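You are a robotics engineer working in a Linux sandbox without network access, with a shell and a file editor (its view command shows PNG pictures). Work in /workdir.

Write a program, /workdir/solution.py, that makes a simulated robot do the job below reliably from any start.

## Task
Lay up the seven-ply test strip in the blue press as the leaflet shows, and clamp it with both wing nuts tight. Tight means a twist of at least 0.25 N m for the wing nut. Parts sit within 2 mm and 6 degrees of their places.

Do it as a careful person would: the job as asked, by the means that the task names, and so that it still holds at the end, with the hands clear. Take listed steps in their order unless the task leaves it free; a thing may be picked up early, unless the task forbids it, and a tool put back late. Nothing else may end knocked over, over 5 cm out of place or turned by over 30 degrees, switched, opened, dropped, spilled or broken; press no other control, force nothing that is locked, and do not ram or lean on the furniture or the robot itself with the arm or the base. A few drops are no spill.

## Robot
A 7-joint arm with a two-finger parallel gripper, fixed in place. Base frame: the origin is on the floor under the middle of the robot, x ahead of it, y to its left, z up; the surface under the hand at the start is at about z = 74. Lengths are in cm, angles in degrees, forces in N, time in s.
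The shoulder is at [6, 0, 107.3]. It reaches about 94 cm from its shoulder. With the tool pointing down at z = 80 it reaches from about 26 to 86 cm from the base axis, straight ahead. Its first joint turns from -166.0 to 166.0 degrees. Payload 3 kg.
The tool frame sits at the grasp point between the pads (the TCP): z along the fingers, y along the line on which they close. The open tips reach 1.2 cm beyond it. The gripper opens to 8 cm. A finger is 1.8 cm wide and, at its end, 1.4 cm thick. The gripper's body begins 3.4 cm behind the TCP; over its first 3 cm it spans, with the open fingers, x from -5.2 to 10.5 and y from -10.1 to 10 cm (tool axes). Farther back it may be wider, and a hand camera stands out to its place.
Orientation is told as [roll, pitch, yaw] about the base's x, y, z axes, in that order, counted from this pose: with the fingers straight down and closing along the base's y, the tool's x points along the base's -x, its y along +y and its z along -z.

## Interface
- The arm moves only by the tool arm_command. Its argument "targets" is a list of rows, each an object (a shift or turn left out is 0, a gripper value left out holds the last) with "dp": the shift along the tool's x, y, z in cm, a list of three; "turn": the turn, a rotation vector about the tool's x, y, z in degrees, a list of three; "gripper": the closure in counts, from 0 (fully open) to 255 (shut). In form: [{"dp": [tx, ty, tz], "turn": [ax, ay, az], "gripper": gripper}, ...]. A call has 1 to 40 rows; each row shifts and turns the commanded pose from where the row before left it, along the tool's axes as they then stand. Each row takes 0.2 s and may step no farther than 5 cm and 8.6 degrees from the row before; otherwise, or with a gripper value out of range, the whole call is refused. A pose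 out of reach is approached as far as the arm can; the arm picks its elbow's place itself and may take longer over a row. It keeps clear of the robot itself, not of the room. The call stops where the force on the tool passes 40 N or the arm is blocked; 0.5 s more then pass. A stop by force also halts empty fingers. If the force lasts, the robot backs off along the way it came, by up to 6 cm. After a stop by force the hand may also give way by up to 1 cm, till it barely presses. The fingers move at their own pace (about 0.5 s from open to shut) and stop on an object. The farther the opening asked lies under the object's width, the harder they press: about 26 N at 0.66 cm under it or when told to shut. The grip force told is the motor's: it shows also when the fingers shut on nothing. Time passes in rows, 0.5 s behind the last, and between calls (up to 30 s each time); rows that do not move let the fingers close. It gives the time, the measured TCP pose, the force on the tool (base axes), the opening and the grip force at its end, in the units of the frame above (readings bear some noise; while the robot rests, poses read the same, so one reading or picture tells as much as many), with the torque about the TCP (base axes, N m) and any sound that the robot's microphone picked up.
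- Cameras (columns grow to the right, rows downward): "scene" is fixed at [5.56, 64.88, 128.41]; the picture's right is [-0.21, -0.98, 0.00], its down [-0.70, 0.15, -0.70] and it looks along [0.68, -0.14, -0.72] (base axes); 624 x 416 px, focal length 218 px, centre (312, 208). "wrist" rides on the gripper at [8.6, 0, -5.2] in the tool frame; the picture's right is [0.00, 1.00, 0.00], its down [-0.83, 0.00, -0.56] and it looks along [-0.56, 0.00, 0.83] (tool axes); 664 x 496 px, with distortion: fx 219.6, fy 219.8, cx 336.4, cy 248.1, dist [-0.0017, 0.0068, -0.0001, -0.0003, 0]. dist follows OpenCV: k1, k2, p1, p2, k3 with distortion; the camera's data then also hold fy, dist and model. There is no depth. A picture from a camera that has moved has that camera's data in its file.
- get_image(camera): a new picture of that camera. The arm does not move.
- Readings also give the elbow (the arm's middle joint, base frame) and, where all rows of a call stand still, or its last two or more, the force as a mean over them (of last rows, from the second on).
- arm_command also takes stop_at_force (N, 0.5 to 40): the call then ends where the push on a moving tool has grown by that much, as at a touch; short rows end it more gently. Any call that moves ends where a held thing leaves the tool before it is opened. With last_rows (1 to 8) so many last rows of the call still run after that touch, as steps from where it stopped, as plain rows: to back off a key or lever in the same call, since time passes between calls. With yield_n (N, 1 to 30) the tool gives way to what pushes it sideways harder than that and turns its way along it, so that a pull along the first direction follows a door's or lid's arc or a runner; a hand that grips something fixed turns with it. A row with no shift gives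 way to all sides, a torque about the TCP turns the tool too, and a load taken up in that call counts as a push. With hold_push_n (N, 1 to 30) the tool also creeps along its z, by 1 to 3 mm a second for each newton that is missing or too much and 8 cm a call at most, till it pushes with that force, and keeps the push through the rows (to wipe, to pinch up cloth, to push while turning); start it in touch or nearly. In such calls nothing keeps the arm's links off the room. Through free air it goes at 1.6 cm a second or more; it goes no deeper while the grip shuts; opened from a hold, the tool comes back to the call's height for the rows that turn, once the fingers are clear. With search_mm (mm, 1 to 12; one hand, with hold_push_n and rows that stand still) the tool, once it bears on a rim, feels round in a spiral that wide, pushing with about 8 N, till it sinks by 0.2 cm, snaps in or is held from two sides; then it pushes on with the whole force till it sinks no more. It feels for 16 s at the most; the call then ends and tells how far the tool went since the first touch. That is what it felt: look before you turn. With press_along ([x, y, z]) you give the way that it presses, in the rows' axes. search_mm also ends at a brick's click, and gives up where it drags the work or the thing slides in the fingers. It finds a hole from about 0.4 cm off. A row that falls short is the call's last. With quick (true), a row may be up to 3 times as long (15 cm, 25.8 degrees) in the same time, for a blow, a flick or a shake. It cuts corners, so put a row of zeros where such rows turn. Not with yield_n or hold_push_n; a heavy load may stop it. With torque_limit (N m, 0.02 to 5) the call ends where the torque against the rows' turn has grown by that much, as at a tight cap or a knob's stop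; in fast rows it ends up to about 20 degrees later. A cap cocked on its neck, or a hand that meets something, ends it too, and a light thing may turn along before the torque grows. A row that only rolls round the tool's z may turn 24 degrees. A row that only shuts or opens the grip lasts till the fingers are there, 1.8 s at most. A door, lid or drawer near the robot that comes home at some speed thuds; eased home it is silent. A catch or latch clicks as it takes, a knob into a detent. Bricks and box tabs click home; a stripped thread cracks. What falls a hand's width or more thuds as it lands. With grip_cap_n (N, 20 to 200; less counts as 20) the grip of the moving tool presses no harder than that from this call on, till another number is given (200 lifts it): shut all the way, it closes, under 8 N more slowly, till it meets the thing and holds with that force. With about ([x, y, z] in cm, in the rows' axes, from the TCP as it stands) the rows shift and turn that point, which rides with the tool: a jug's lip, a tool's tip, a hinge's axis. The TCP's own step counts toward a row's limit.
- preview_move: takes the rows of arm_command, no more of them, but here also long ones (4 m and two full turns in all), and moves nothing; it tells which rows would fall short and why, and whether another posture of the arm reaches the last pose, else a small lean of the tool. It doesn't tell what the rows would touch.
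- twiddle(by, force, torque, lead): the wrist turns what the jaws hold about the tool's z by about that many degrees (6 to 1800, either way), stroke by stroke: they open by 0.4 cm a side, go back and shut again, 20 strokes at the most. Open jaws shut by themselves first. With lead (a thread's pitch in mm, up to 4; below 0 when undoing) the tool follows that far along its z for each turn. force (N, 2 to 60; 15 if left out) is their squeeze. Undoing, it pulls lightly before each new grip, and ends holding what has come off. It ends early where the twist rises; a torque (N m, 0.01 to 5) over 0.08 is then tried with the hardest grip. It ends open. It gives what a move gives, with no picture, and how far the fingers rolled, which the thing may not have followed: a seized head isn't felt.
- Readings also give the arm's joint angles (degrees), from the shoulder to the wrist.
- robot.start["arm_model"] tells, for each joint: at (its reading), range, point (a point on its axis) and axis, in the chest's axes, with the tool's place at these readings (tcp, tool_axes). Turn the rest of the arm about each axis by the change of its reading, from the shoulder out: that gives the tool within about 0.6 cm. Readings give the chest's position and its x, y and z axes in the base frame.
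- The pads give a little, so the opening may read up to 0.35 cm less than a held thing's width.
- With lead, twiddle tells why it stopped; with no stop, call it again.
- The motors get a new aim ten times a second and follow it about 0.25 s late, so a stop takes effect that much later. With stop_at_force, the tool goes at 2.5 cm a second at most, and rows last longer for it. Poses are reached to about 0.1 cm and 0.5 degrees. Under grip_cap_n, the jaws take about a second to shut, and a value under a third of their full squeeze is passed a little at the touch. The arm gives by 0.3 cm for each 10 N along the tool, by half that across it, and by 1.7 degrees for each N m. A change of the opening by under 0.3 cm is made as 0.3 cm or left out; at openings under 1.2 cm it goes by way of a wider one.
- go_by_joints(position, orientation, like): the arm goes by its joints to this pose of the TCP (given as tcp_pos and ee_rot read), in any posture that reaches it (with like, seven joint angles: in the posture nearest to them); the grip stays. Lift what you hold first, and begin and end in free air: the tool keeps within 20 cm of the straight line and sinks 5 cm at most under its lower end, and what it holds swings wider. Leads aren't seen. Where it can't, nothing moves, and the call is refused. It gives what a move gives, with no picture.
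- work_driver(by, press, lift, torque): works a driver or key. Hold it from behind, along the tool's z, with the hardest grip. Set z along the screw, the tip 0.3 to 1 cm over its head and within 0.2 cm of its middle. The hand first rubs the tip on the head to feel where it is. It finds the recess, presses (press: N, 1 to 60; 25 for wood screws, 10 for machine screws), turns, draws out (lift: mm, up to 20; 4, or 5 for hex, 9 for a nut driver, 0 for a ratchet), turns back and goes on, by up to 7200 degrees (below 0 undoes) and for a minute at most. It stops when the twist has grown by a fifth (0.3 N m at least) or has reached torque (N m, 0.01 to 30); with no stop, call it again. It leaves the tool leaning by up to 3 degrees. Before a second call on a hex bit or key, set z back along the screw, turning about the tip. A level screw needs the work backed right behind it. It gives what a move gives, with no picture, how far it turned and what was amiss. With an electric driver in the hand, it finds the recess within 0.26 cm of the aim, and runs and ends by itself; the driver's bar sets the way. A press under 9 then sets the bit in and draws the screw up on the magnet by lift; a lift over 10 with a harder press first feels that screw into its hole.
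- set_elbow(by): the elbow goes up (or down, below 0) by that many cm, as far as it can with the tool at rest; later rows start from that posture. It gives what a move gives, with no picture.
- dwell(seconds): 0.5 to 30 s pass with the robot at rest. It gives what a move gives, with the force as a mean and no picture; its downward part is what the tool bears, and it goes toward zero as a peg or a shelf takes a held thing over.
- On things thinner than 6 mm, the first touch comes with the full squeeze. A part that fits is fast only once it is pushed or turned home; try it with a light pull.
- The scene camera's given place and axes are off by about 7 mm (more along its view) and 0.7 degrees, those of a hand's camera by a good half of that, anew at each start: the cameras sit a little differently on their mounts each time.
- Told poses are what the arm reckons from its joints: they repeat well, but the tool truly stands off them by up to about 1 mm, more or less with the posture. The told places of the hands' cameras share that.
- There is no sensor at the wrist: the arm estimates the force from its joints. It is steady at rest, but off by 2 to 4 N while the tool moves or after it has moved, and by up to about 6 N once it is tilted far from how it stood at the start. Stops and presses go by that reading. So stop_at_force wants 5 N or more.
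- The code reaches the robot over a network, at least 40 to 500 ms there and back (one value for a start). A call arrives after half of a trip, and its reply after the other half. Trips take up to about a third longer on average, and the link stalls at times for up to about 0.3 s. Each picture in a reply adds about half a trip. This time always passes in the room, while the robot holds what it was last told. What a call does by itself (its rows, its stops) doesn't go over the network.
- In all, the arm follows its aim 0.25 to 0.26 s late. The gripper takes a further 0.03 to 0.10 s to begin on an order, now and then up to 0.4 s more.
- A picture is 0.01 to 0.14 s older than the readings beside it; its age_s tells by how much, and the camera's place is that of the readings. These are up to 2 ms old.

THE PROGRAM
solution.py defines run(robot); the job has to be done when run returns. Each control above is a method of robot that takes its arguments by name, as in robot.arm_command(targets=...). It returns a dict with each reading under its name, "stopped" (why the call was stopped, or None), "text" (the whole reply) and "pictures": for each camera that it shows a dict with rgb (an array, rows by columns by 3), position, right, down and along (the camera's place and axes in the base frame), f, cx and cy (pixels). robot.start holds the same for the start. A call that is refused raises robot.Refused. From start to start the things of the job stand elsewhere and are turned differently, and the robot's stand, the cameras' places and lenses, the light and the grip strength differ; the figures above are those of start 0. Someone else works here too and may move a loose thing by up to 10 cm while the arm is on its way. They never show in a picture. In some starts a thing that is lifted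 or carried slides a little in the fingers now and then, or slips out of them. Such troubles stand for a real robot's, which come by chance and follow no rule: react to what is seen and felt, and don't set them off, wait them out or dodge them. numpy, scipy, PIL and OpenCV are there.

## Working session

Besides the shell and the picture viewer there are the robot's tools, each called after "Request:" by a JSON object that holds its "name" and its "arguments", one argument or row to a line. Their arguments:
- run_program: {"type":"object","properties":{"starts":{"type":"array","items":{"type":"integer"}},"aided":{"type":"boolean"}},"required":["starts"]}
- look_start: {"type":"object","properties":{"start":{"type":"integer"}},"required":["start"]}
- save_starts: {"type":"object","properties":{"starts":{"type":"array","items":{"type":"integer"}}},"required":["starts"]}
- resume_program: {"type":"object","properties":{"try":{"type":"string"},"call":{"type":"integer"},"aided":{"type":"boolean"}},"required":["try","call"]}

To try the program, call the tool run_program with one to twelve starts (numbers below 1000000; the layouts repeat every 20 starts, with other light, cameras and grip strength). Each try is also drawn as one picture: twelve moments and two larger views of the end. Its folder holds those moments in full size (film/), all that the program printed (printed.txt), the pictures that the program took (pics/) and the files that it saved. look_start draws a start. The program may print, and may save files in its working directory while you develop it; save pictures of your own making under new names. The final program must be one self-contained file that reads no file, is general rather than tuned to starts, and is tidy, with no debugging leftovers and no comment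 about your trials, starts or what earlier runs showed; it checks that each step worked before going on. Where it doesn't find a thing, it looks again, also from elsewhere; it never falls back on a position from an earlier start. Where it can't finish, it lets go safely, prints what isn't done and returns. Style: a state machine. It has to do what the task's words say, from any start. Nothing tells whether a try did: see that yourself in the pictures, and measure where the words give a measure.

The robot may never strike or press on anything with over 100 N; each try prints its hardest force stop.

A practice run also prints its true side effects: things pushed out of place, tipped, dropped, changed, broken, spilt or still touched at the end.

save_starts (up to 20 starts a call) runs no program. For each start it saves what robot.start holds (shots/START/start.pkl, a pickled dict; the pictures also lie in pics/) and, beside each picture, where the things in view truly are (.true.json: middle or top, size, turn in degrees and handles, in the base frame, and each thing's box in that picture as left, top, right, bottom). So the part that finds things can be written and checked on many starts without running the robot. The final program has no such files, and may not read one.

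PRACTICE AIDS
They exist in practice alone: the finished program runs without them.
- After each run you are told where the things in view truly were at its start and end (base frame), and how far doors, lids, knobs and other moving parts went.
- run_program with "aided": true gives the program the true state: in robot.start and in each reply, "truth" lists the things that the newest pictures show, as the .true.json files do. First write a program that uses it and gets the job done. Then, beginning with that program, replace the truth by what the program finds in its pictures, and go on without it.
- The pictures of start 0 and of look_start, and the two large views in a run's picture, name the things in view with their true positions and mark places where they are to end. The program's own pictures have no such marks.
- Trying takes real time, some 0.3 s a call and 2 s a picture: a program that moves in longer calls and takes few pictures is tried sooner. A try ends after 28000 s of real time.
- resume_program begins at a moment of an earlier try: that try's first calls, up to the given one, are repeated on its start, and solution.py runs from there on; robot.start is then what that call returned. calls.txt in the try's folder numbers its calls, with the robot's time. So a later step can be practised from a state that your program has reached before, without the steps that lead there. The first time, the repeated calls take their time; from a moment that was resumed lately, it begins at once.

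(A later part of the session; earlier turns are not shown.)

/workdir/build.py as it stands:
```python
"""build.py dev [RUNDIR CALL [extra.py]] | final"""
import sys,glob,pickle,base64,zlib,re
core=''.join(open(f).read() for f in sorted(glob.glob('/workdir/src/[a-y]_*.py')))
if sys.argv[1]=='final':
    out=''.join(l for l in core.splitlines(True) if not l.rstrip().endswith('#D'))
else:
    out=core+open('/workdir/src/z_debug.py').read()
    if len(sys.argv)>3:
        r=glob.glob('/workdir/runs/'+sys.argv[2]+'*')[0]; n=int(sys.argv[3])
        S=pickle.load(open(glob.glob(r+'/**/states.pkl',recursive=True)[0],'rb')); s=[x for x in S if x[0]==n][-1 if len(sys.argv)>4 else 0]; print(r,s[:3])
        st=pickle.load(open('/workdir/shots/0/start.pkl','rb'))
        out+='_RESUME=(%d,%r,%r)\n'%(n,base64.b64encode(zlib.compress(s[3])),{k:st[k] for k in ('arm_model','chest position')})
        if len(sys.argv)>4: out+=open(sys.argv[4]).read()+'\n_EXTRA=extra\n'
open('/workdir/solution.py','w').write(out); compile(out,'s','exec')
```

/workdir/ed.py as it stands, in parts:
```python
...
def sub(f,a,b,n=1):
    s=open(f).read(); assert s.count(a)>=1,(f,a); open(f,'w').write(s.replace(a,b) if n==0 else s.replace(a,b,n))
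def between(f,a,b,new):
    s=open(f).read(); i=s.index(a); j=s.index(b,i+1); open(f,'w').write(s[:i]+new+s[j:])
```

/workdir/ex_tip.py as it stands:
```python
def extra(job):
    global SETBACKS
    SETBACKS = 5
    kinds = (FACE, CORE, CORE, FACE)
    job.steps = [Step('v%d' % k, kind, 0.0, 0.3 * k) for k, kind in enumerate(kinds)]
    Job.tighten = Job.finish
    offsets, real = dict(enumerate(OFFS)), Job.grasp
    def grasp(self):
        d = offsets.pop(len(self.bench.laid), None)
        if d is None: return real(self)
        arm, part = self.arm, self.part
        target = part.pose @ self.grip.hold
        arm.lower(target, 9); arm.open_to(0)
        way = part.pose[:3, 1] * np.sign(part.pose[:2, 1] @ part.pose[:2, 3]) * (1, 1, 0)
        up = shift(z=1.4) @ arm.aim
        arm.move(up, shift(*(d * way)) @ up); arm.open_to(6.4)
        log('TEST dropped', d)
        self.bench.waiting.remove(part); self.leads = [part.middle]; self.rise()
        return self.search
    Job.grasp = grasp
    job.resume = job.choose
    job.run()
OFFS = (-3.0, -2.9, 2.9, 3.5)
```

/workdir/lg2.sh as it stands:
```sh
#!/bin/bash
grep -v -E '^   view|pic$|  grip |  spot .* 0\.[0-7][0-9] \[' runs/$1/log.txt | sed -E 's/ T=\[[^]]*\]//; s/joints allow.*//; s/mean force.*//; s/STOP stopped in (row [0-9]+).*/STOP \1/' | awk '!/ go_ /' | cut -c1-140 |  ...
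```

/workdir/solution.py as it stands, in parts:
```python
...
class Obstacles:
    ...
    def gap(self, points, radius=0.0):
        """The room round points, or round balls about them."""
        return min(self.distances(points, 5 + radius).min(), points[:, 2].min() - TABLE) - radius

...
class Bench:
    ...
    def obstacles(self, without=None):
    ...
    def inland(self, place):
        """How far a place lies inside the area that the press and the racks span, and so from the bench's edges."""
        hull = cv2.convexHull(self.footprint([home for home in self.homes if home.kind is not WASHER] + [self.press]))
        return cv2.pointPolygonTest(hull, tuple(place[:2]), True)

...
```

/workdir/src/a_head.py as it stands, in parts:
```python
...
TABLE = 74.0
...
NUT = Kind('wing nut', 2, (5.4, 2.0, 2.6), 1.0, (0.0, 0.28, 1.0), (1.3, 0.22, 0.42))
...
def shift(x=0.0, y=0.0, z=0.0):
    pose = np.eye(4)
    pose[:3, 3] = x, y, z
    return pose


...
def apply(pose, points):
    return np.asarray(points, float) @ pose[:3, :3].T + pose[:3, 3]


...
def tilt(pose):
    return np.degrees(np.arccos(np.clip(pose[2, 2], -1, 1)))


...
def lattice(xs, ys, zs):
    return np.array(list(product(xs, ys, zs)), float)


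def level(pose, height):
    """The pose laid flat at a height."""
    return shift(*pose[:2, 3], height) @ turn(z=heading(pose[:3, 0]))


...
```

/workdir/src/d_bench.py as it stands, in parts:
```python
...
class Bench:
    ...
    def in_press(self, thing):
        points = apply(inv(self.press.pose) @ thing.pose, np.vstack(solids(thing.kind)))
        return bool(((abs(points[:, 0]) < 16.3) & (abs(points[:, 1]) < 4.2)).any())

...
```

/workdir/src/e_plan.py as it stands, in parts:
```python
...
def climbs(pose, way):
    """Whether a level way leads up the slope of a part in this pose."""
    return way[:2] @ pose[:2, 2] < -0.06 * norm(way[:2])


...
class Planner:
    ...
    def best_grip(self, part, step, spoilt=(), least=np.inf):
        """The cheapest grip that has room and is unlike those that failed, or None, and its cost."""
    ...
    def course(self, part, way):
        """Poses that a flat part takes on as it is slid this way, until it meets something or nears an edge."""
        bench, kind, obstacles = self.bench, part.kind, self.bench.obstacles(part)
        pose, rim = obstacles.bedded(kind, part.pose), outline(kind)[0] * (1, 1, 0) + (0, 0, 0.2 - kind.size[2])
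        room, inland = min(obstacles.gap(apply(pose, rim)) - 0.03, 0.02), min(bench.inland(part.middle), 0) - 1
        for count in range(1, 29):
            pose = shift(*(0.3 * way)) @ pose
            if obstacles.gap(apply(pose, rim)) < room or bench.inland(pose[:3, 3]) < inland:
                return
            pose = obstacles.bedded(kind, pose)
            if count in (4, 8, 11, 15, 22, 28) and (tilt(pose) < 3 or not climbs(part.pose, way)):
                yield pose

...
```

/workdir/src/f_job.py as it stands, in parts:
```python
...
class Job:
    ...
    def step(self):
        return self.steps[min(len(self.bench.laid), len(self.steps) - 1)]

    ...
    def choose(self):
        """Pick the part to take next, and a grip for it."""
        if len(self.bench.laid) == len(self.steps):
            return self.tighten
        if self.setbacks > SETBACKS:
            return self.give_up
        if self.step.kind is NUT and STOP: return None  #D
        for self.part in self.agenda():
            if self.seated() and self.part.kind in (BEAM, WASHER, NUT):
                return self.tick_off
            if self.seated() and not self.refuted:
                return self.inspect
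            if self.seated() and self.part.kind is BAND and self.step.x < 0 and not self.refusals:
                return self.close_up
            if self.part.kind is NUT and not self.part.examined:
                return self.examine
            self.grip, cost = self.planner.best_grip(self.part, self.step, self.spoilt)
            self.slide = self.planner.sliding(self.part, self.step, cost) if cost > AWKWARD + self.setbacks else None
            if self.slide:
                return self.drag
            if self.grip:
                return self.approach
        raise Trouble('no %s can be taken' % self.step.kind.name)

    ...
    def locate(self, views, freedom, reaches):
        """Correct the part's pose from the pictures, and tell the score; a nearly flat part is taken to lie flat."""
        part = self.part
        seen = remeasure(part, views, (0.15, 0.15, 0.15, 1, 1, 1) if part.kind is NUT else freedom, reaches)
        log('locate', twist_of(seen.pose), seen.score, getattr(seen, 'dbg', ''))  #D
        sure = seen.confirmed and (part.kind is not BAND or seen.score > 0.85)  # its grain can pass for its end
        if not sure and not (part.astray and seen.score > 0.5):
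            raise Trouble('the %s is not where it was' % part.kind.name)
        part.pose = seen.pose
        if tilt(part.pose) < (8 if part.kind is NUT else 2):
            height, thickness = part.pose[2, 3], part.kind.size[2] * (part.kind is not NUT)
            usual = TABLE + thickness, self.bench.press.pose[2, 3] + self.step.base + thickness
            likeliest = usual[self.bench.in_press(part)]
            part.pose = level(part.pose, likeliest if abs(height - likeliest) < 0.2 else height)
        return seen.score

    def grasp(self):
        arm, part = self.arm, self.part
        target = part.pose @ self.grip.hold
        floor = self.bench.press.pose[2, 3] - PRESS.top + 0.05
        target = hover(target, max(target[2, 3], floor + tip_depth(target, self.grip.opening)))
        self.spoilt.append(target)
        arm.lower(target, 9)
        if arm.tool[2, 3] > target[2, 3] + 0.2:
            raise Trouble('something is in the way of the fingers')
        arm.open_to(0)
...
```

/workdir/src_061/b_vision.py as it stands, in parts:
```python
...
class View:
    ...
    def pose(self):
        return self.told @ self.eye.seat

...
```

View /workdir/runs/066_start436/film.png

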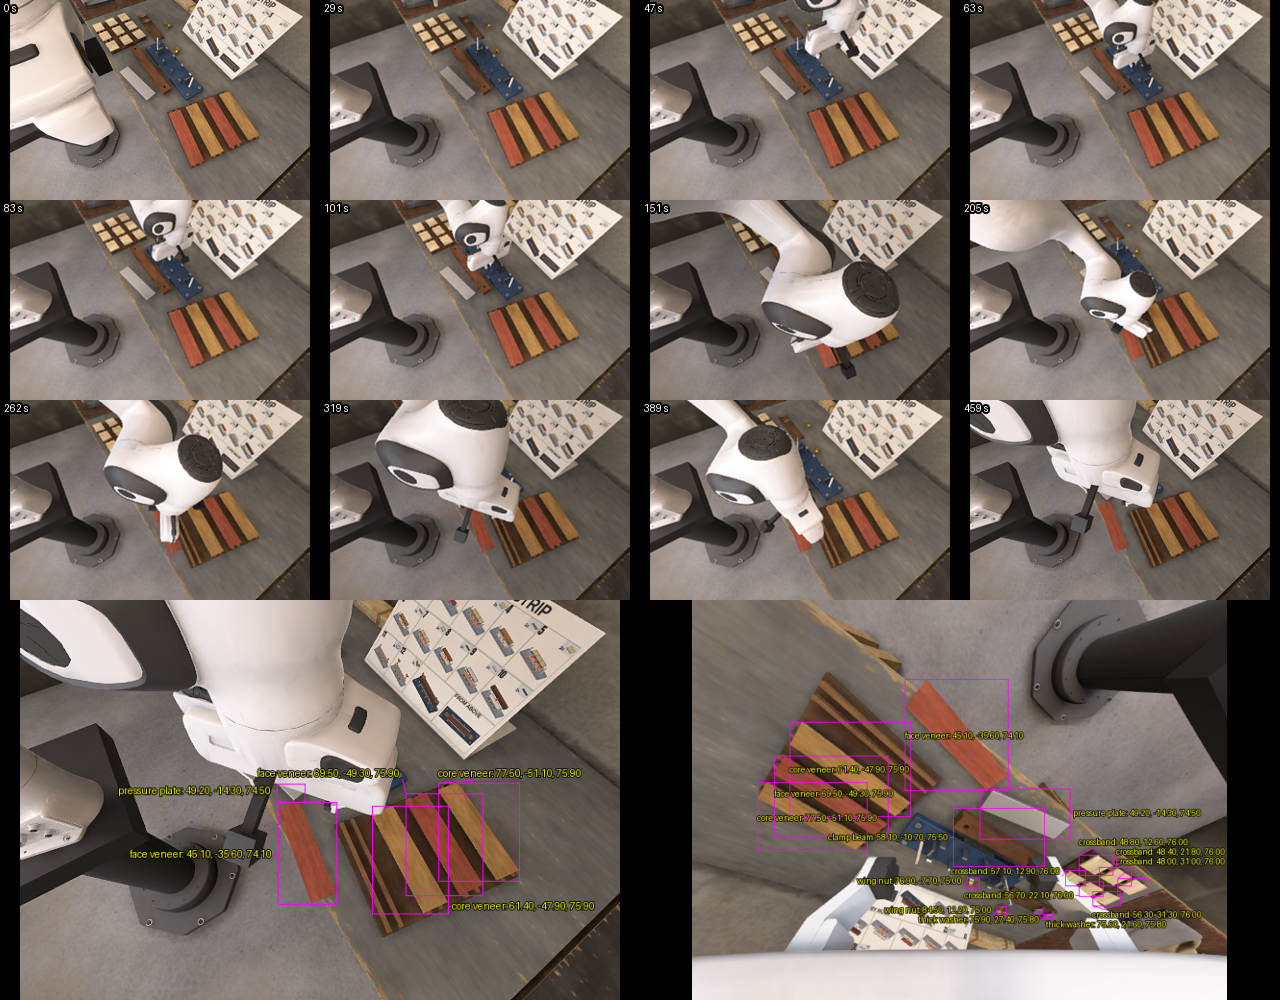

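```bash
cd /workdir && grep -n -A8 '== choose' runs/066_start436/log.txt | grep -E 'choose|grip' | cut -c1-150 | head -50; grep -n -A28 'def fit_fallen' src/b_vision.py; grep -n -A22 'def remeasure' src/b_vision.py; grep -n 'ON_BENCH =\|ANYHOW =' src/*.py
```

```text
1:== choose [0 laid] after call 52 t=0 cpu=1
2-  grip face veneer 0.13 (array([ 52.99, -48.1 ,  76.41,   0.02,  -0.02,  78.25]), 6.6)
39:== choose [0 laid] after call 69 t=160 cpu=7
40-  grip face veneer inf None
41-  grip face veneer 27.17 (array([ 49.38, -34.13,  75.58,  35.31,  28.77, -97.02]), 5.9)
42-  grip face veneer 4.25 (array([ 49.37, -32.67,  75.28,   0.  ,   0.  ,  78.1 ]), 6.6)
43-  grip face veneer 3.86 None
44-  grip face veneer 3.55 None
45-  grip face veneer 3.52 None
46-  grip face veneer 3.52 None
47-  grip face veneer 3.29 None
103:== choose [0 laid] after call 84 t=216 cpu=38
104-  grip face veneer inf None
105-  grip face veneer 18.52 (array([ 49.05, -32.17,  75.28,  -0.  ,  -0.  ,  79.06]), 6.6)
106-  grip face veneer 18.52 None
107-  grip face veneer 8.13 (array([ 49.02, -33.18,  75.48,  11.03, -13.37,  78.51]), 6.6)
108-  grip face veneer 8.13 None
109-  grip face veneer 6.05 (array([ 49.54, -32.83,  75.28,  -0.  ,  -0.  ,  79.06]), 6.6)
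110-  grip face veneer 6.05 None
111-  grip face veneer 5.52 (array([ 50.15, -32.79,  75.28,   0.  ,   0.  ,  79.06]), 6.6)
155:== choose [0 laid] after call 99 t=272 cpu=68
156-  grip face veneer inf None
157-  grip face veneer 4.52 (array([ 49.11, -32.52,  75.28,   0.  ,   0.  ,  78.99]), 6.6)
158-  grip face veneer 4.52 None
159-  grip face veneer 4.52 (array([ 49.38, -31.96,  75.28,   0.  ,   0.  ,  78.99]), 6.6)
160-  grip face veneer 4.52 None
161-  grip face veneer 4.02 (array([ 49.71, -32.6 ,  75.28,   0.  ,   0.  ,  78.99]), 6.6)
162-  grip face veneer 4.02 None
163-  grip face veneer 4.02 None
209:== choose [0 laid] after call 114 t=325 cpu=93
210-  grip face veneer inf None
211-  grip face veneer 2.53 (array([ 45.87, -38.2 ,  75.28,  -0.  ,  -0.  ,  79.16]), 6.6)
212-  grip face veneer 2.53 None
213-  grip face veneer 2.53 None
214-  grip face veneer 2.53 None
215-  grip face veneer 2.53 None
216-  grip face veneer 2.53 None
217-  grip face veneer 2.52 None
255:== choose [0 laid] after call 129 t=369 cpu=109
256-  grip face veneer inf None
257-  grip face veneer 2.53 (array([ 45.19, -37.65,  75.28,   0.  ,   0.  ,  79.26]), 6.6)
258-  grip face veneer 2.53 None
259-  grip face veneer 2.53 None
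260-  grip face veneer 2.53 None
261-  grip face veneer 2.53 None
262-  grip face veneer 2.53 None
263-  grip face veneer 2.53 None
305:== choose [0 laid] after call 144 t=411 cpu=127
306-  grip face veneer inf None
307-  grip face veneer 2.53 (array([ 44.65, -38.71,  75.28,   0.  ,   0.  ,  79.33]), 6.6)
382:def fit_fallen(rough, views):
383-    """The pose of a part that may lie at any slope."""
384-    pitch = 12 if rough.kind.size[0] > 10 else 24
385-    fits = [remeasure(Thing(rough.kind, rough.pose @ turn(*slope, 0)), views, FALLEN, (12, 9, 6, 4, 3, 2))
386-            for slope in ((0, 0), (28, 0), (-28, 0), (0, pitch), (0, -pitch))]
387-    return remeasure(max(fits, key=lambda fit: fit.score + fit.weakest), views, FALLEN)
388-
389-
356:def remeasure(thing, views, freedom, reaches=(8, 6, 4, 3, 2, 2)):
357-    """The thing as the pictures show it near its known pose."""
358-    if thing.kind is NUT:
359-        return NutFit(views, thing.middle).improve(thing.pose, freedom)
360-    fitted = copy(thing)
361-    refine([fitted], views, freedom, reaches)
362-    return fitted
363-
364-
365-def fit_held(part, view):
366-    """The pose of a part in the hand, which may have slid or pivoted between the pads."""
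367-    if part.kind is NUT:
368-        slid_only, turned = (remeasure(part, [view], (0.1, 0.1, 0.1) + (angle,) * 3) for angle in (0.01, 5))
369-        return turned if turned.score > slid_only.score + 0.02 else slid_only
370-    part.held, part.tint = True, view.tint_of(part)
371-    held, fits = inv(view.tool) @ part.pose, [remeasure(part, [view], IN_HAND, (4, 3, 2, 2))]
372-    slides = [(x, 0, 0) for x in (0, 0.7, -0.7, 1.6, -1.6, 2.6, -2.6)] + [(0, 0.5, 0)]
373-    for x, z, pitch in slides + [(0, 0, pitch) for pitch in (8, -8, 18, -18)]:
374-        if fits[-1].score > 0.88:
375-            break
376-        part.pose = view.tool @ shift(x, 0, z) @ turn(y=pitch) @ held
377-        fit = remeasure(part, [view], IN_HAND, (14, 10, 6, 4, 3, 2))
378-        fits += [fit] * (fit.ends or not x)
src/b_vision.py:4:ON_BENCH = np.array([1.0, 1.0, 0.03, 0.1, 0.1, 5.0])
src/b_vision.py:5:ANYHOW = np.array([1.0, 1.0, 0.4, 3.0, 2.0, 5.0])
```

```bash
cd /workdir && cat > e_1.py <<'EOF'
from ed import *
between(J, '''        part.pose = seen.pose
        if tilt(part.pose) < (8 if part.kind is NUT else 2):''', '''    def grasp(self):''', '''        part.pose = seen.pose
        self.flatten()
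        return seen.score

    def flatten(self):
        """Take a nearly flat part to lie flat, on the bench or the stack if it is about that high; none is sunk."""
        part = self.part
        height, thickness = part.pose[2, 3], part.kind.size[2] * (part.kind is not NUT)
        if tilt(part.pose) < (8 if part.kind is NUT else 2):
            usual = TABLE + thickness, self.bench.press.pose[2, 3] + self.step.base + thickness
            likeliest = usual[self.bench.in_press(part)]
            part.pose = level(part.pose, likeliest if abs(height - likeliest) < 0.2 else height)
        if part.kind is not NUT:
            sole = apply(part.pose, lattice([0], (-0.5, 0.5), [-1]) * part.kind.size)
            part.pose = shift(z=max(0, TABLE - sole[:, 2].min())) @ part.pose

''')
sub(J, '''"""Correct the part's pose from the pictures, and tell the score; a nearly flat part is taken to lie flat."""''', '''"""Correct the part's pose from the pictures, and tell the score."""''')
sub(J, '''            self.grip, cost = self.planner.best_grip(self.part, self.step, self.spoilt)
''', '''            if self.part.astray and self.part.kind is not NUT:
                self.flatten()
            self.grip, cost = self.planner.best_grip(self.part, self.step, self.spoilt)
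''')
EOF
cat ed.py; python e_1.py && sed -n '/def locate/,/def grasp/p' src/f_job.py && python build.py dev 056_start436 52 ex_tip.py
```

```text
A='/workdir/src/a_head.py'; B='/workdir/src/b_vision.py'; C='/workdir/src/c_arm.py'; D='/workdir/src/d_bench.py'; E='/workdir/src/e_plan.py'; J='/workdir/src/f_job.py'; Z='/workdir/src/z_debug.py'
def sub(f,a,b,n=1):
    s=open(f).read(); assert s.count(a)>=1,(f,a); open(f,'w').write(s.replace(a,b) if n==0 else s.replace(a,b,n))
def between(f,a,b,new):
    s=open(f).read(); i=s.index(a); j=s.index(b,i+1); open(f,'w').write(s[:i]+new+s[j:])
    def locate(self, views, freedom, reaches):
        """Correct the part's pose from the pictures, and tell the score."""
        part = self.part
        seen = remeasure(part, views, (0.15, 0.15, 0.15, 1, 1, 1) if part.kind is NUT else freedom, reaches)
        log('locate', twist_of(seen.pose), seen.score, getattr(seen, 'dbg', ''))  #D
        sure = seen.confirmed and (part.kind is not BAND or seen.score > 0.85)  # its grain can pass for its end
        if not sure and not (part.astray and seen.score > 0.5):
            raise Trouble('the %s is not where it was' % part.kind.name)
        part.pose = seen.pose
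        self.flatten()
        return seen.score

    def flatten(self):
        """Take a nearly flat part to lie flat, on the bench or the stack if it is about that high; none is sunk."""
        part = self.part
        height, thickness = part.pose[2, 3], part.kind.size[2] * (part.kind is not NUT)
        if tilt(part.pose) < (8 if part.kind is NUT else 2):
            usual = TABLE + thickness, self.bench.press.pose[2, 3] + self.step.base + thickness
            likeliest = usual[self.bench.in_press(part)]
            part.pose = level(part.pose, likeliest if abs(height - likeliest) < 0.2 else height)
        if part.kind is not NUT:
            sole = apply(part.pose, lattice([0], (-0.5, 0.5), [-1]) * part.kind.size)
            part.pose = shift(z=max(0, TABLE - sole[:, 2].min())) @ part.pose

    def grasp(self):
/workdir/runs/056_start436 (52, 'approach', 0)
```

Request:
{"name": "resume_program", "arguments": {
  "try": "056_start436",
  "call": 52
}}

```text
start 436: the program ran to its end; ended at 756 s after 255 calls; force stops 0; side effects: none; picture: runs/067_start436/film.png
truly, at the start (base frame, cm): face veneer middle [53.4, -46.5, 75.9], turned -102.0 degrees; crossband middle [48.0, 31.0, 76.0], turned -90.0 degrees; crossband middle [48.4, 21.8, 76.0], turned -88.0 degrees; crossband middle [48.8, 12.6, 76.0], turned -89.0 degrees; core veneer middle [61.4, -47.9, 75.9], turned -100.0 degrees; crossband middle [56.3, 31.3, 76.0], turned -85.0 degrees; crossband middle [56.7, 22.1, 76.0], turned -87.0 degrees; crossband middle [57.1, 12.9, 76.0], turned -87.0 degrees; core veneer middle [77.5, -51.1, 75.9], turned -101.0 degrees; crossband middle [64.6, 31.7, 76.0], turned -90.0 degrees; crossband middle [65.0, 22.5, 76.0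], turned -89.0 degrees; crossband middle [65.4, 13.3, 76.0], turned -86.0 degrees; face veneer middle [69.5, -49.3, 75.9], turned -101.0 degrees; pressure plate middle [49.2, -14.3, 74.5], turned -79.0 degrees; clamp beam middle [58.1, -10.7, 75.5], turned -89.0 degrees; thick washer middle [75.9, 27.4, 75.8], turned -94.0 degrees
truly, at the end (base frame, cm): crossband middle [48.0, 31.0, 76.0], turned -90.0 degrees; crossband middle [48.4, 21.8, 76.0], turned -88.0 degrees; crossband middle [48.8, 12.6, 76.0], turned -89.0 degrees; core veneer middle [68.5, -16.0, 76.2], turned -90.0 degrees; crossband middle [56.3, 31.3, 76.0], turned -85.0 degrees; crossband middle [56.7, 22.1, 76.0], turned -87.0 degrees; crossband middle [57.1, 12.9, 76.0], turned -87.0 degrees; core veneer middle [68.5, -16.0, 76.5], turned -90.0 degrees; crossband middle [64.6, 31.7, 76.0], turned -90.0 degrees; crossband middle [65.0, 22.5, 76.0], turned -89.0 degrees; crossband middle [65.4, 13.3, 76.0], turned -86.0 degrees; face veneer middle [68.6, -16.0, 76.8], turned -90.0 degrees; pressure plate middle [49.2, -14.3, 74.5], turned -79.0 degrees; clamp beam middle [58.1, -10.7, 75.5], turned -89.0 degrees; thick washer middle [75.9, 27.4, 75.8], turned -94.0 degrees; thick washer middle [75.6, 21.6, 75.8], turned -94.0 degrees
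laid 4 t 755.5 []
```

```bash
cd /workdir && ./lg2.sh 067_start436 1 400 | grep -E 'TEST|== (drag|choose)|spot.* (0\.9.|1\.00) \[|TROUBLE|sound' | cut -c1-130
```

```text
== choose [0 laid] after call 52 t=0 cpu=1
  TEST dropped -3.0
  spot face veneer 0.85 0.97 [ 69.36 -49.43  76.07  -0.11   0.43  78.4 ]
  spot face veneer 0.85 1.00 [ 50.28 -45.94  75.39 -21.17 -17.48  77.33]
  spot face veneer 0.56 0.95 [ 69.36 -49.43  76.07  -0.15   0.42  78.39]
== choose [0 laid] after call 69 t=160 cpu=9
== drag [0 laid] after call 69 t=160 cpu=36
  spot face veneer 1.00 0.99 [ 52.18 -44.96  76.06  -2.44  -2.18  78.74]
  spot face veneer 0.91 0.97 [ 69.45 -49.44  76.04   0.06   0.26  78.52]
  spot face veneer 0.88 0.98 [ 69.45 -49.44  76.05   0.14   0.36  78.49]
  spot face veneer 0.50 1.00 [ 52.18 -44.96  76.06  -2.42  -2.17  78.74]
== choose [0 laid] after call 84 t=216 cpu=44
  sound -0.01
== choose [1 laid] after call 104 t=259 cpu=46
  TEST dropped -2.9
  spot core veneer 0.98 1.00 [ 58.05 -47.49  75.72  -9.79  -7.66  81.2 ]
  spot core veneer 0.76 1.00 [ 77.42 -51.3   76.04   0.24   0.38  78.67]
== choose [1 laid] after call 121 t=283 cpu=52
== drag [1 laid] after call 121 t=283 cpu=69
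  spot core veneer 1.00 1.00 [ 60.04 -47.83  76.09  -1.63  -1.55  81.55]
  spot core veneer 0.85 1.00 [ 77.45 -51.34  76.02   0.78   0.66  78.66]
== choose [1 laid] after call 136 t=331 cpu=76
  sound -0.02
== choose [2 laid] after call 157 t=372 cpu=77
== drag [2 laid] after call 157 t=372 cpu=120
  spot core veneer 0.99 1.00 [ 78.49 -46.33  76.04  -1.51  -1.22  78.76]
== choose [2 laid] after call 172 t=430 cpu=127
== drag [2 laid] after call 172 t=430 cpu=172
  spot core veneer 0.94 1.00 [ 76.31 -44.64  75.81 -13.66 -10.95  78.1 ]
== choose [2 laid] after call 187 t=487 cpu=180
  TEST dropped 2.9
  spot core veneer 0.99 1.00 [ 79.01 -45.17  76.07  -0.11  -0.01  79.06]
== choose [2 laid] after call 204 t=517 cpu=185
== drag [2 laid] after call 204 t=517 cpu=220
  spot core veneer 1.00 1.00 [ 78.03 -42.4   76.06  -0.64  -0.46  78.35]
== choose [2 laid] after call 219 t=574 cpu=226
  sound -0.05
== choose [3 laid] after call 239 t=611 cpu=227
  TEST dropped 3.5
  spot face veneer 0.95 0.95 [ 71.85 -49.75  75.8   12.21  10.21  77.93]
  spot face veneer 0.61 0.95 [ 71.84 -49.75  75.8   12.21  10.19  77.94]
== choose [3 laid] after call 256 t=636 cpu=232
== drag [3 laid] after call 256 t=636 cpu=259
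  spot face veneer 0.90 1.00 [ 73.4  -44.12  75.71   9.97   8.19  78.51]
  spot face veneer 0.47 0.99 [ 73.4  -44.12  75.71   9.99   8.2   78.5 ]
== choose [3 laid] after call 271 t=692 cpu=265
== choose [3 laid] after call 285 t=719 cpu=267
  sound -0.03
== choose [4 laid] after call 305 t=753 cpu=269
```

```bash
cd /workdir && ./lg2.sh 067_start436 1 400 | sed -n '/after call 157/,/after call 239/p' | cut -c1-130 | head -70; grep -l '== drag' runs/0[3-6]*/log.txt | tr '\n' ' '; grep -A12 'choose \[2 laid\] after call 157' runs/067_start436/log.txt | cut -c1-120
```

```text
== tick_off [1 laid] after call 157 t=372 cpu=77
== choose [2 laid] after call 157 t=372 cpu=77
== drag [2 laid] after call 157 t=372 cpu=120
   #159 arm t=406 p=[78.42, -48.06, 87.57] r=[-7.9, 28.0, 150.1] F=[0.8, -0.3, 2.7] w=8.01 g=0  
  locate [ 77.41 -51.21  76.1   -0.04  -0.04  78.63] 1.0 [(15, 1.0), (40, 1.0), (15, 1.0), (40, 1.0), (0, 0)]
   #161 arm t=408 p=[78.42, -48.06, 87.57] r=[-7.9, 28.0, 150.1] F=[0.7, -0.3, 2.8] w=0.00 g=24  
   #162 arm t=410 p=[78.43, -48.03, 78.73] r=[-7.9, 28.0, 150.1] F=[0.9, -2.5, 1.4] w=0.00 g=24  
   #163 arm t=413 p=[78.5, -48.09, 77.61] r=[-7.8, 28.0, 150.1] F=[-0.9, -1.1, 3.9] w=0.00 g=24 STOP row 16
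   #164 arm t=418 p=[79.74, -41.58, 77.56] r=[-7.8, 28.1, 150.2] F=[0.1, -4.4, 4.0] w=0.00 g=24  
   #165 arm t=420 p=[79.69, -41.65, 87.42] r=[-7.9, 27.9, 150.0] F=[-0.6, -2.2, -0.2] w=0.00 g=24  
== search [2 laid] after call 165 t=420 cpu=120
   #166 arm t=422 p=[79.74, -41.64, 87.49] r=[-7.9, 28.0, 150.1] F=[0.1, -2.0, 1.1] w=7.97 g=0  
  spot core veneer 0.99 1.00 [ 78.49 -46.33  76.04  -1.51  -1.22  78.76]
== choose [2 laid] after call 172 t=430 cpu=127
== drag [2 laid] after call 172 t=430 cpu=172
   #174 arm t=464 p=[78.64, -47.51, 87.6] r=[-7.8, -28.1, -0.2] F=[1.3, -1.0, 0.9] w=7.97 g=0  
  locate [ 78.53 -46.31  76.04   0.     0.    78.72] 1.0 [(15, 1.0), (0, 0), (15, 1.0), (40, 1.0), (0, 0)]
   #176 arm t=466 p=[78.64, -47.51, 87.6] r=[-7.8, -28.1, -0.2] F=[1.2, -1.1, 0.8] w=0.00 g=24  
   #177 arm t=467 p=[78.61, -47.51, 78.67] r=[-7.8, -28.1, -0.2] F=[0.7, -1.8, 1.7] w=0.00 g=25  
   #178 arm t=471 p=[78.69, -47.57, 77.53] r=[-7.7, -28.1, -0.2] F=[0.0, -0.5, 5.2] w=0.00 g=24  
   #179 arm t=474 p=[76.04, -45.36, 77.24] r=[-7.8, -28.1, -0.2] F=[0.3, -2.4, 3.4] w=0.00 g=24  
   #180 arm t=476 p=[76.09, -45.31, 87.57] r=[-7.8, -28.0, -0.2] F=[0.0, -2.4, 3.7] w=0.00 g=24  
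== search [2 laid] after call 180 t=476 cpu=172
   #181 arm t=477 p=[76.1, -45.33, 87.61] r=[-7.8, -28.0, -0.2] F=[0.2, -1.8, 3.6] w=8.01 g=0  
  spot core veneer 0.94 1.00 [ 76.31 -44.64  75.81 -13.66 -10.95  78.1 ]
== choose [2 laid] after call 187 t=487 cpu=180
== approach [2 laid] after call 187 t=487 cpu=180
   #189 arm t=498 p=[77.43, -38.14, 87.63] r=[-13.1, 0.2, 78.9] F=[2.3, -1.1, 2.0] w=6.60 g=0  
  locate [ 76.3  -44.68  75.9  -13.7  -10.92  78.21] 1.0 [(15, 1.0), (33, 1.0), (0, 0), (33, 1.0), (0, 0)]
   #191 arm t=500 p=[77.5, -38.19, 80.01] r=[-13.1, 0.2, 78.9] F=[1.6, -2.0, 1.4] w=6.60 g=0  
  locate [ 76.32 -44.62  75.81 -13.88 -11.1   78.2 ] 1.0 [(30, 1.0), (63, 1.0), (0, 0), (63, 1.0), (0, 0)]
== grasp [2 laid] after call 192 t=500 cpu=181
   #193 arm t=503 p=[77.5, -38.05, 76.28] r=[-13.1, 0.2, 78.9] F=[1.6, -2.5, 3.8] w=6.60 g=0  
   #194 arm t=504 p=[77.49, -38.1, 76.33] r=[-13.3, 0.3, 78.8] F=[1.5, -1.3, 0.6] w=5.10 g=32  
   #195 arm t=505 p=[80.19, -38.67, 77.77] r=[-13.3, 0.2, 78.8] F=[1.2, -1.7, 3.5] w=5.10 g=31  
   #196 arm t=506 p=[80.2, -38.66, 77.73] r=[-13.3, 0.2, 78.8] F=[1.5, -0.4, 1.6] w=6.39 g=0  
  TEST dropped 2.9
   #197 arm t=508 p=[80.21, -38.64, 87.58] r=[-13.2, 0.2, 78.8] F=[1.6, 0.1, 0.1] w=6.39 g=0  
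== search [2 laid] after call 197 t=508 cpu=181
   #198 arm t=509 p=[80.22, -38.64, 87.62] r=[-13.3, 0.2, 78.8] F=[0.6, -0.1, -0.5] w=8.01 g=0  
  spot core veneer 0.99 1.00 [ 79.01 -45.17  76.07  -0.11  -0.01  79.06]
== choose [2 laid] after call 204 t=517 cpu=185
== drag [2 laid] after call 204 t=517 cpu=220
   #206 arm t=552 p=[79.14, -46.35, 87.6] r=[-7.9, -28.0, 0.1] F=[1.3, 0.3, 1.1] w=8.01 g=0  
  locate [ 78.99 -45.15  76.04  -0.     0.01  79.09] 1.0 [(15, 1.0), (0, 0), (15, 1.0), (40, 1.0), (0, 0)]
   #208 arm t=554 p=[79.14, -46.35, 87.6] r=[-7.9, -28.0, 0.1] F=[1.3, 0.4, 1.1] w=0.00 g=15  
   #209 arm t=555 p=[79.17, -46.39, 78.75] r=[-7.9, -28.0, 0.2] F=[-0.3, -2.5, 3.0] w=0.00 g=15  
   #210 arm t=559 p=[79.2, -46.4, 77.57] r=[-7.9, -28.2, 0.2] F=[2.2, -2.4, 5.5] w=0.00 g=15  
   #211 arm t=562 p=[78.09, -43.37, 77.54] r=[-7.9, -28.1, 0.1] F=[0.3, -4.2, 3.9] w=0.00 g=15  
   #212 arm t=563 p=[78.11, -43.22, 87.47] r=[-7.9, -28.0, 0.2] F=[0.9, -1.0, 0.1] w=0.00 g=15  
== search [2 laid] after call 212 t=563 cpu=220
   #213 arm t=565 p=[78.12, -43.22, 87.48] r=[-7.9, -28.0, 0.2] F=[1.0, -0.8, 0.5] w=7.96 g=0  
  spot core veneer 1.00 1.00 [ 78.03 -42.4   76.06  -0.64  -0.46  78.35]
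== choose [2 laid] after call 219 t=574 cpu=226
== approach [2 laid] after call 219 t=574 cpu=226
   #221 arm t=582 p=[79.18, -36.9, 87.53] r=[-6.0, 8.1, 78.2] F=[2.4, -1.6, 0.4] w=6.66 g=0  
  locate [ 78.06 -42.51  76.19  -0.03   0.05  78.36] 1.0 [(15, 1.0), (39, 1.0), (0, 0), (39, 1.0), (0, 0)]
   #223 arm t=584 p=[79.23, -37.05, 79.9] r=[-6.1, 8.2, 78.2] F=[2.9, -1.0, 2.4] w=6.66 g=0  
  locate [ 78.07 -42.41  76.09   0.23   0.67  78.38] 1.0 [(30, 1.0), (73, 1.0), (0, 0), (74, 1.0), (0, 0)]
== grasp [2 laid] after call 224 t=584 cpu=226
   #225 arm t=586 p=[79.18, -36.92, 76.3] r=[-6.0, 8.1, 78.2] F=[3.8, -1.4, 3.8] w=6.66 g=0  
   #226 arm t=588 p=[79.18, -36.93, 76.31] r=[-6.0, 8.2, 78.2] F=[4.1, -1.3, 3.9] w=5.08 g=31  
   #227 arm t=590 p=[79.15, -36.89, 87.58] r=[-6.0, 8.1, 78.2] F=[2.7, 1.2, 0.0] w=5.08 g=31  
== carry [2 laid] after call 227 t=590 cpu=226
  in hand [-0.05 -0.05  0.08 -0.03  0.29  0.16] 0.96 [(15, 0.93), (21, 1.0), (0, 0), (20, 0.95), (0, 0)]
== lay [2 laid] after call 229 t=592 cpu=227
   #230 arm t=594 p=[68.46, -10.54, 81.04] r=[-6.1, 7.9, 89.7] F=[2.0, -0.3, 1.2] w=5.08 g=31  
   #231 arm t=596 p=[68.44, -10.57, 78.05] r=[-6.0, 7.9, 89.7] F=[1.6, -0.4, 0.5] w=5.08 g=31  
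  let go [-0.04  0.01  1.98 -0.   -0.01 -0.04]
== release [2 laid] after call 231 t=596 cpu=227
runs/030_start124/log.txt runs/030_start136/log.txt runs/032_start204/log.txt runs/032_start209/log.txt runs/032_start216/log.txt runs/032_start224/log.txt runs/033_start229/log.txt runs/042_start416/log.txt runs/056_start436/log.txt runs/063_start451/log.txt runs/064_start451/log.txt runs/065_start438/log.txt runs/066_start436/log.txt runs/067_start436/log.txt == choose [2 laid] after call 157 t=372 cpu=77
  grip core veneer inf None
  grip core veneer inf None
  grip core veneer inf None
  grip core veneer inf None
  grip core veneer inf None
  grip core veneer inf None
  grip core veneer inf None
  grip core veneer inf None
  grip core veneer inf None
  grip core veneer inf None
  grip core veneer inf None
  grip core veneer inf None
```

```bash
cd /workdir && for r in 056_start436 042_start416 032_start209 032_start224 033_start229; do echo "--- $r"; ./lg2.sh $r 1 5000 | grep -A16 '== drag' | grep -E 'drag|locate|arm|spot|choose' | grep -v 'w=[78]\.' | cut -c1-110 | head -14; done
```

```text
--- 056_start436
== drag [8 laid] after call 242 t=454 cpu=104
  locate [ 77.33 -51.28  76.07  -0.02  -0.1   78.86] 1.0 [(15, 1.0), (0, 0), (15, 1.0), (40, 1.0), (0, 0)]
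   #246 arm t=482 p=[78.4, -48.09, 87.54] r=[7.9, -28.1, -29.9] F=[1.6, 0.2, 1.5] w=0.00 g=22  
   #247 arm t=484 p=[78.4, -48.07, 78.76] r=[7.9, -28.0, -29.9] F=[0.4, -2.3, -0.3] w=0.00 g=22  
   #248 arm t=488 p=[78.47, -48.14, 77.62] r=[7.8, -28.1, -29.9] F=[1.4, -0.7, 4.5] w=0.00 g=22 STOP row 16
   #249 arm t=493 p=[79.66, -41.86, 77.5] r=[7.5, -28.4, -29.8] F=[0.8, -4.5, 6.6] w=0.00 g=22  
   #250 arm t=494 p=[79.71, -41.77, 87.1] r=[8.1, -27.9, -30.0] F=[1.4, -1.7, 1.5] w=0.00 g=22  
  spot core veneer 0.99 1.00 [ 78.52 -46.04  76.04  -1.67  -1.2   78.94]
== choose [8 laid] after call 257 t=504 cpu=113
== drag [8 laid] after call 257 t=504 cpu=132
  locate [ 78.43 -45.98  76.04  -1.66  -1.2   78.85] 1.0 [(15, 1.0), (0, 0), (15, 1.0), (40, 1.0), (0, 0)]
   #261 arm t=535 p=[78.64, -47.28, 87.61] r=[-8.3, -28.0, 0.0] F=[1.7, -1.0, 1.2] w=0.00 g=24  
   #262 arm t=537 p=[78.63, -47.29, 78.66] r=[-8.3, -28.0, 0.0] F=[0.8, -2.7, 1.9] w=0.00 g=24  
   #263 arm t=541 p=[78.67, -47.33, 77.61] r=[-8.3, -28.0, 0.0] F=[2.0, -0.7, 3.3] w=0.00 g=24 STOP row 16
--- 042_start416
== drag [8 laid] after call 235 t=428 cpu=71
  locate [ 77.39 -51.1   76.1   -0.06  -0.06  78.78] 1.0 [(15, 1.0), (0, 0), (15, 1.0), (40, 1.0), (0, 0)]
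   #239 arm t=448 p=[78.55, -47.89, 87.63] r=[7.9, -27.9, -30.0] F=[-0.9, -0.5, 0.6] w=0.00 g=34  
   #240 arm t=449 p=[78.56, -47.86, 78.81] r=[7.9, -27.9, -30.0] F=[-1.6, -1.2, 1.5] w=0.00 g=33  
   #241 arm t=453 p=[78.61, -47.93, 77.64] r=[7.7, -28.1, -29.9] F=[-1.1, 0.7, 7.0] w=0.00 g=34  
   #242 arm t=458 p=[79.84, -41.72, 77.61] r=[7.6, -28.2, -30.0] F=[-0.7, -3.3, 7.6] w=0.00 g=34  
   #243 arm t=460 p=[79.77, -41.61, 87.15] r=[8.2, -27.9, -30.3] F=[0.0, -0.7, 0.5] w=0.00 g=34  
  spot core veneer 0.99 0.85 [ 78.74 -45.85  76.06  -1.45  -0.78  78.76]
== choose [8 laid] after call 250 t=469 cpu=76
== drag [8 laid] after call 250 t=469 cpu=93
  locate [ 78.63 -45.84  76.08  -1.43  -0.79  78.63] 1.0 [(15, 1.0), (0, 0), (15, 1.0), (40, 1.0), (0, 0)]
   #254 arm t=495 p=[78.87, -47.07, 87.64] r=[-8.1, -27.8, 0.1] F=[-1.4, 0.7, 0.6] w=0.00 g=34  
   #255 arm t=496 p=[78.88, -47.06, 78.7] r=[-8.1, -27.8, 0.1] F=[-1.2, -0.6, 0.2] w=0.00 g=34  
   #256 arm t=500 p=[78.96, -47.09, 77.7] r=[-8.1, -27.8, 0.1] F=[-0.7, 0.0, 3.5] w=0.00 g=34 STOP row 16
--- 032_start209
== drag [13 laid] after call 340 t=668 cpu=199
  locate [ 57.59  40.08  74.93   0.04  -0.06 129.53] 1.0 [(15, 1.0), (0, 0), (15, 1.0), (40, 1.0), (0, 0)]
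   #344 arm t=703 p=[56.33, 40.26, 87.6] r=[8.2, 17.9, 60.1] F=[-1.2, 0.1, 0.8] w=0.00 g=16  
   #345 arm t=705 p=[56.36, 40.27, 77.51] r=[8.2, 17.9, 60.1] F=[-0.2, 0.1, 0.2] w=0.00 g=16  
   #346 arm t=708 p=[56.34, 40.26, 76.6] r=[8.1, 17.9, 60.1] F=[-1.1, 0.0, 1.8] w=0.00 g=16 STOP row 13
   #347 arm t=715 p=[61.92, 33.92, 76.58] r=[7.9, 17.6, 60.0] F=[-1.9, 0.4, 8.5] w=0.00 g=16  
   #348 arm t=717 p=[61.82, 33.81, 87.15] r=[7.8, 18.0, 59.9] F=[-1.5, -0.5, -0.4] w=0.00 g=16  
  spot pressure plate 0.99 1.00 [ 63.19  33.72  74.95   0.04   0.31 128.46]
== choose [13 laid] after call 355 t=727 cpu=215
   #357 arm t=741 p=[64.93, 31.52, 87.63] r=[-0.5, 23.7, -51.6] F=[-1.7, -0.9, -0.2] w=5.98 g=0  
  locate [ 63.22  33.73  74.99   0.14   0.25 128.57] 1.0 [(15, 1.0), (40, 1.0), (15, 1.0), (40, 1.0), (0, 0)]
   #359 arm t=743 p=[64.97, 31.49, 79.4] r=[0.0, 24.0, -51.4] F=[-0.8, -0.9, 1.4] w=5.98 g=0  
  locate [ 63.24  33.7   74.96   0.14   0.24 128.52] 1.0 [(30, 1.0), (80, 1.0), (30, 1.0), (80, 1.0), (0, 0)]
--- 032_start224
== drag [8 laid] after call 232 t=453 cpu=122
  locate [ 87.94  19.97  76.08  -0.04  -0.07 118.97] 1.0 [(15, 1.0), (0, 0), (15, 1.0), (40, 1.0), (0, 0)]
   #236 arm t=489 p=[88.88, 19.14, 87.61] r=[-7.9, -18.1, 30.0] F=[0.9, 1.4, -3.2] w=0.00 g=26  
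   #237 arm t=490 p=[88.83, 19.16, 78.71] r=[-7.9, -18.1, 30.0] F=[0.9, 1.5, -2.0] w=0.00 g=26  
   #238 arm t=494 p=[88.95, 19.18, 77.66] r=[-7.9, -18.1, 30.0] F=[0.3, 0.1, -0.3] w=0.00 g=27 STOP row 16
   #239 arm t=500 p=[85.09, 26.32, 77.54] r=[-8.1, -18.5, 30.1] F=[2.4, -6.8, 9.2] w=0.00 g=26  
   #240 arm t=502 p=[84.81, 26.63, 86.78] r=[-7.9, -17.9, 30.0] F=[-0.8, -0.3, -0.8] w=0.00 g=26  
  spot core veneer 0.99 1.00 [ 84.3   27.    76.05  -0.28  -0.33 119.07]
== choose [8 laid] after call 247 t=512 cpu=133
== drag [8 laid] after call 247 t=512 cpu=153
  locate [ 84.27  26.98  76.05  -0.27  -0.33 119.1 ] 1.0 [(15, 1.0), (0, 0), (15, 1.0), (40, 1.0), (0, 0)]
   #251 arm t=547 p=[85.56, 26.76, 87.62] r=[-7.9, -17.9, 60.1] F=[-1.5, -0.3, -1.2] w=0.00 g=18  
   #252 arm t=548 p=[85.55, 26.71, 78.61] r=[-7.9, -17.9, 60.1] F=[-1.0, 0.8, -0.8] w=0.00 g=17  
   #253 arm t=552 p=[85.65, 26.74, 77.57] r=[-7.8, -18.0, 60.1] F=[-2.4, 0.1, 4.6] w=0.00 g=17  
--- 033_start229
== drag [13 laid] after call 354 t=727 cpu=171
  locate [ 57.71  39.88  74.91   0.01  -0.01 129.42] 1.0 [(15, 1.0), (0, 0), (15, 1.0), (40, 1.0), (0, 0)]
   #358 arm t=763 p=[56.41, 40.12, 87.6] r=[8.0, 17.9, 60.1] F=[-0.8, 2.3, 0.6] w=0.00 g=25  
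   #359 arm t=765 p=[56.44, 40.16, 77.55] r=[8.0, 17.9, 60.1] F=[0.0, 0.1, -0.3] w=0.00 g=25  
   #360 arm t=768 p=[56.43, 40.12, 76.59] r=[7.9, 17.9, 60.1] F=[-0.5, 0.7, 0.9] w=0.00 g=25 STOP row 13
   #361 arm t=775 p=[61.8, 33.77, 76.57] r=[7.9, 17.6, 60.1] F=[-4.2, 3.5, 8.0] w=0.00 g=24  
   #362 arm t=777 p=[61.88, 33.58, 87.08] r=[8.3, 18.0, 60.2] F=[-0.1, 2.1, -1.4] w=0.00 g=25  
  spot pressure plate 1.00 1.00 [ 63.06  33.54  74.9    0.13   0.13 128.53]
== choose [13 laid] after call 369 t=789 cpu=190
   #371 arm t=802 p=[64.0, 32.38, 87.6] r=[0.3, -24.1, 128.2] F=[-0.6, 0.8, 0.1] w=5.89 g=0  
  locate [ 63.05  33.57  74.91   0.17   0.12 128.54] 1.0 [(15, 1.0), (37, 1.0), (0, 0), (37, 1.0), (0, 0)]
   #373 arm t=804 p=[64.01, 32.39, 79.59] r=[-0.1, -24.0, 128.5] F=[0.3, -1.1, -0.3] w=5.89 g=0  
  locate [ 63.03  33.59  74.91  -0.83  -1.82 128.59] 1.0 [(30, 1.0), (77, 1.0), (0, 0), (77, 1.0), (0, 0)]
```

```bash
cd /workdir && cat > e_1.py <<'EOF'
from ed import *
sub(E, '''        room, inland = min(obstacles.gap(apply(pose, rim)) - 0.03, 0.02), min(bench.inland(part.middle), 0) - 1
''', '''        room, inland = min(obstacles.gap(apply(pose, rim)) - 0.03, 0.02), min(bench.inland(part.middle), 0) - 1
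        may_stay_tipped = tilt(part.pose) > 3 and not climbs(part.pose, way)
''')
sub(E, '''(tilt(pose) < 3 or not climbs(part.pose, way))''', '''(tilt(pose) < 3 or may_stay_tipped)''')
EOF
python e_1.py && sed -n '/def course/,/def route/p' src/e_plan.py && python build.py final && python lint.py; grep -n -E '#D|dbg|STOP|log\(' solution.py; awk 'length>120' solution.py | wc -l; wc -l solution.py; cp solution.py final_068.py; rm -rf src_068; cp -r src src_068
```

```text
    def course(self, part, way):
        """Poses that a flat part takes on as it is slid this way, until it meets something or nears an edge."""
        bench, kind, obstacles = self.bench, part.kind, self.bench.obstacles(part)
        pose, rim = obstacles.bedded(kind, part.pose), outline(kind)[0] * (1, 1, 0) + (0, 0, 0.2 - kind.size[2])
        room, inland = min(obstacles.gap(apply(pose, rim)) - 0.03, 0.02), min(bench.inland(part.middle), 0) - 1
        may_stay_tipped = tilt(part.pose) > 3 and not climbs(part.pose, way)
        for count in range(1, 29):
            pose = shift(*(0.3 * way)) @ pose
            if obstacles.gap(apply(pose, rim)) < room or bench.inland(pose[:3, 3]) < inland:
                return
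            pose = obstacles.bedded(kind, pose)
            if count in (4, 8, 11, 15, 22, 28) and (tilt(pose) < 3 or may_stay_tipped):
                yield pose

    def sliding(self, part, step, least):
        """The best slide after which a flat part that lies far off, tipped or hemmed in is easier to take, or None."""
        start, best = part.pose, None
        ways = () if part.kind is NUT else apply(turn(z=heading(start[:3, 0])), circle(12))
        ends = [(apart(start, end) / 2 + tilt(end) / 3, end) for way in ways for end in self.course(part, way)]
        for effort, end in sorted(ends, key=lambda option: option[0]):
            part.pose = end
            grip, cost = self.best_grip(part, step, least=least - effort)
            part.pose = start
            slide = grip and self.pressing(part, end)
            if slide:
                best, least = slide, cost + effort
        return best

    def route(self, start, goal, obstacles, load, depth=4):
never read: []
183:        self.grey = np.array([np.log(105), 0.05, 0.1])
200:            distance[..., 1:] *= np.clip((np.log(BLEACHED) - logs[..., :1]) / 0.1, 0, 1)
215:        red, green, blue = np.moveaxis(np.log(self.rgb + 4), 2, 0)
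459:        gleam = np.where(green > 185, np.log((green + 1) / (blue + 1)) - view.eye.grey[2], 0)
0
1933 solution.py
```

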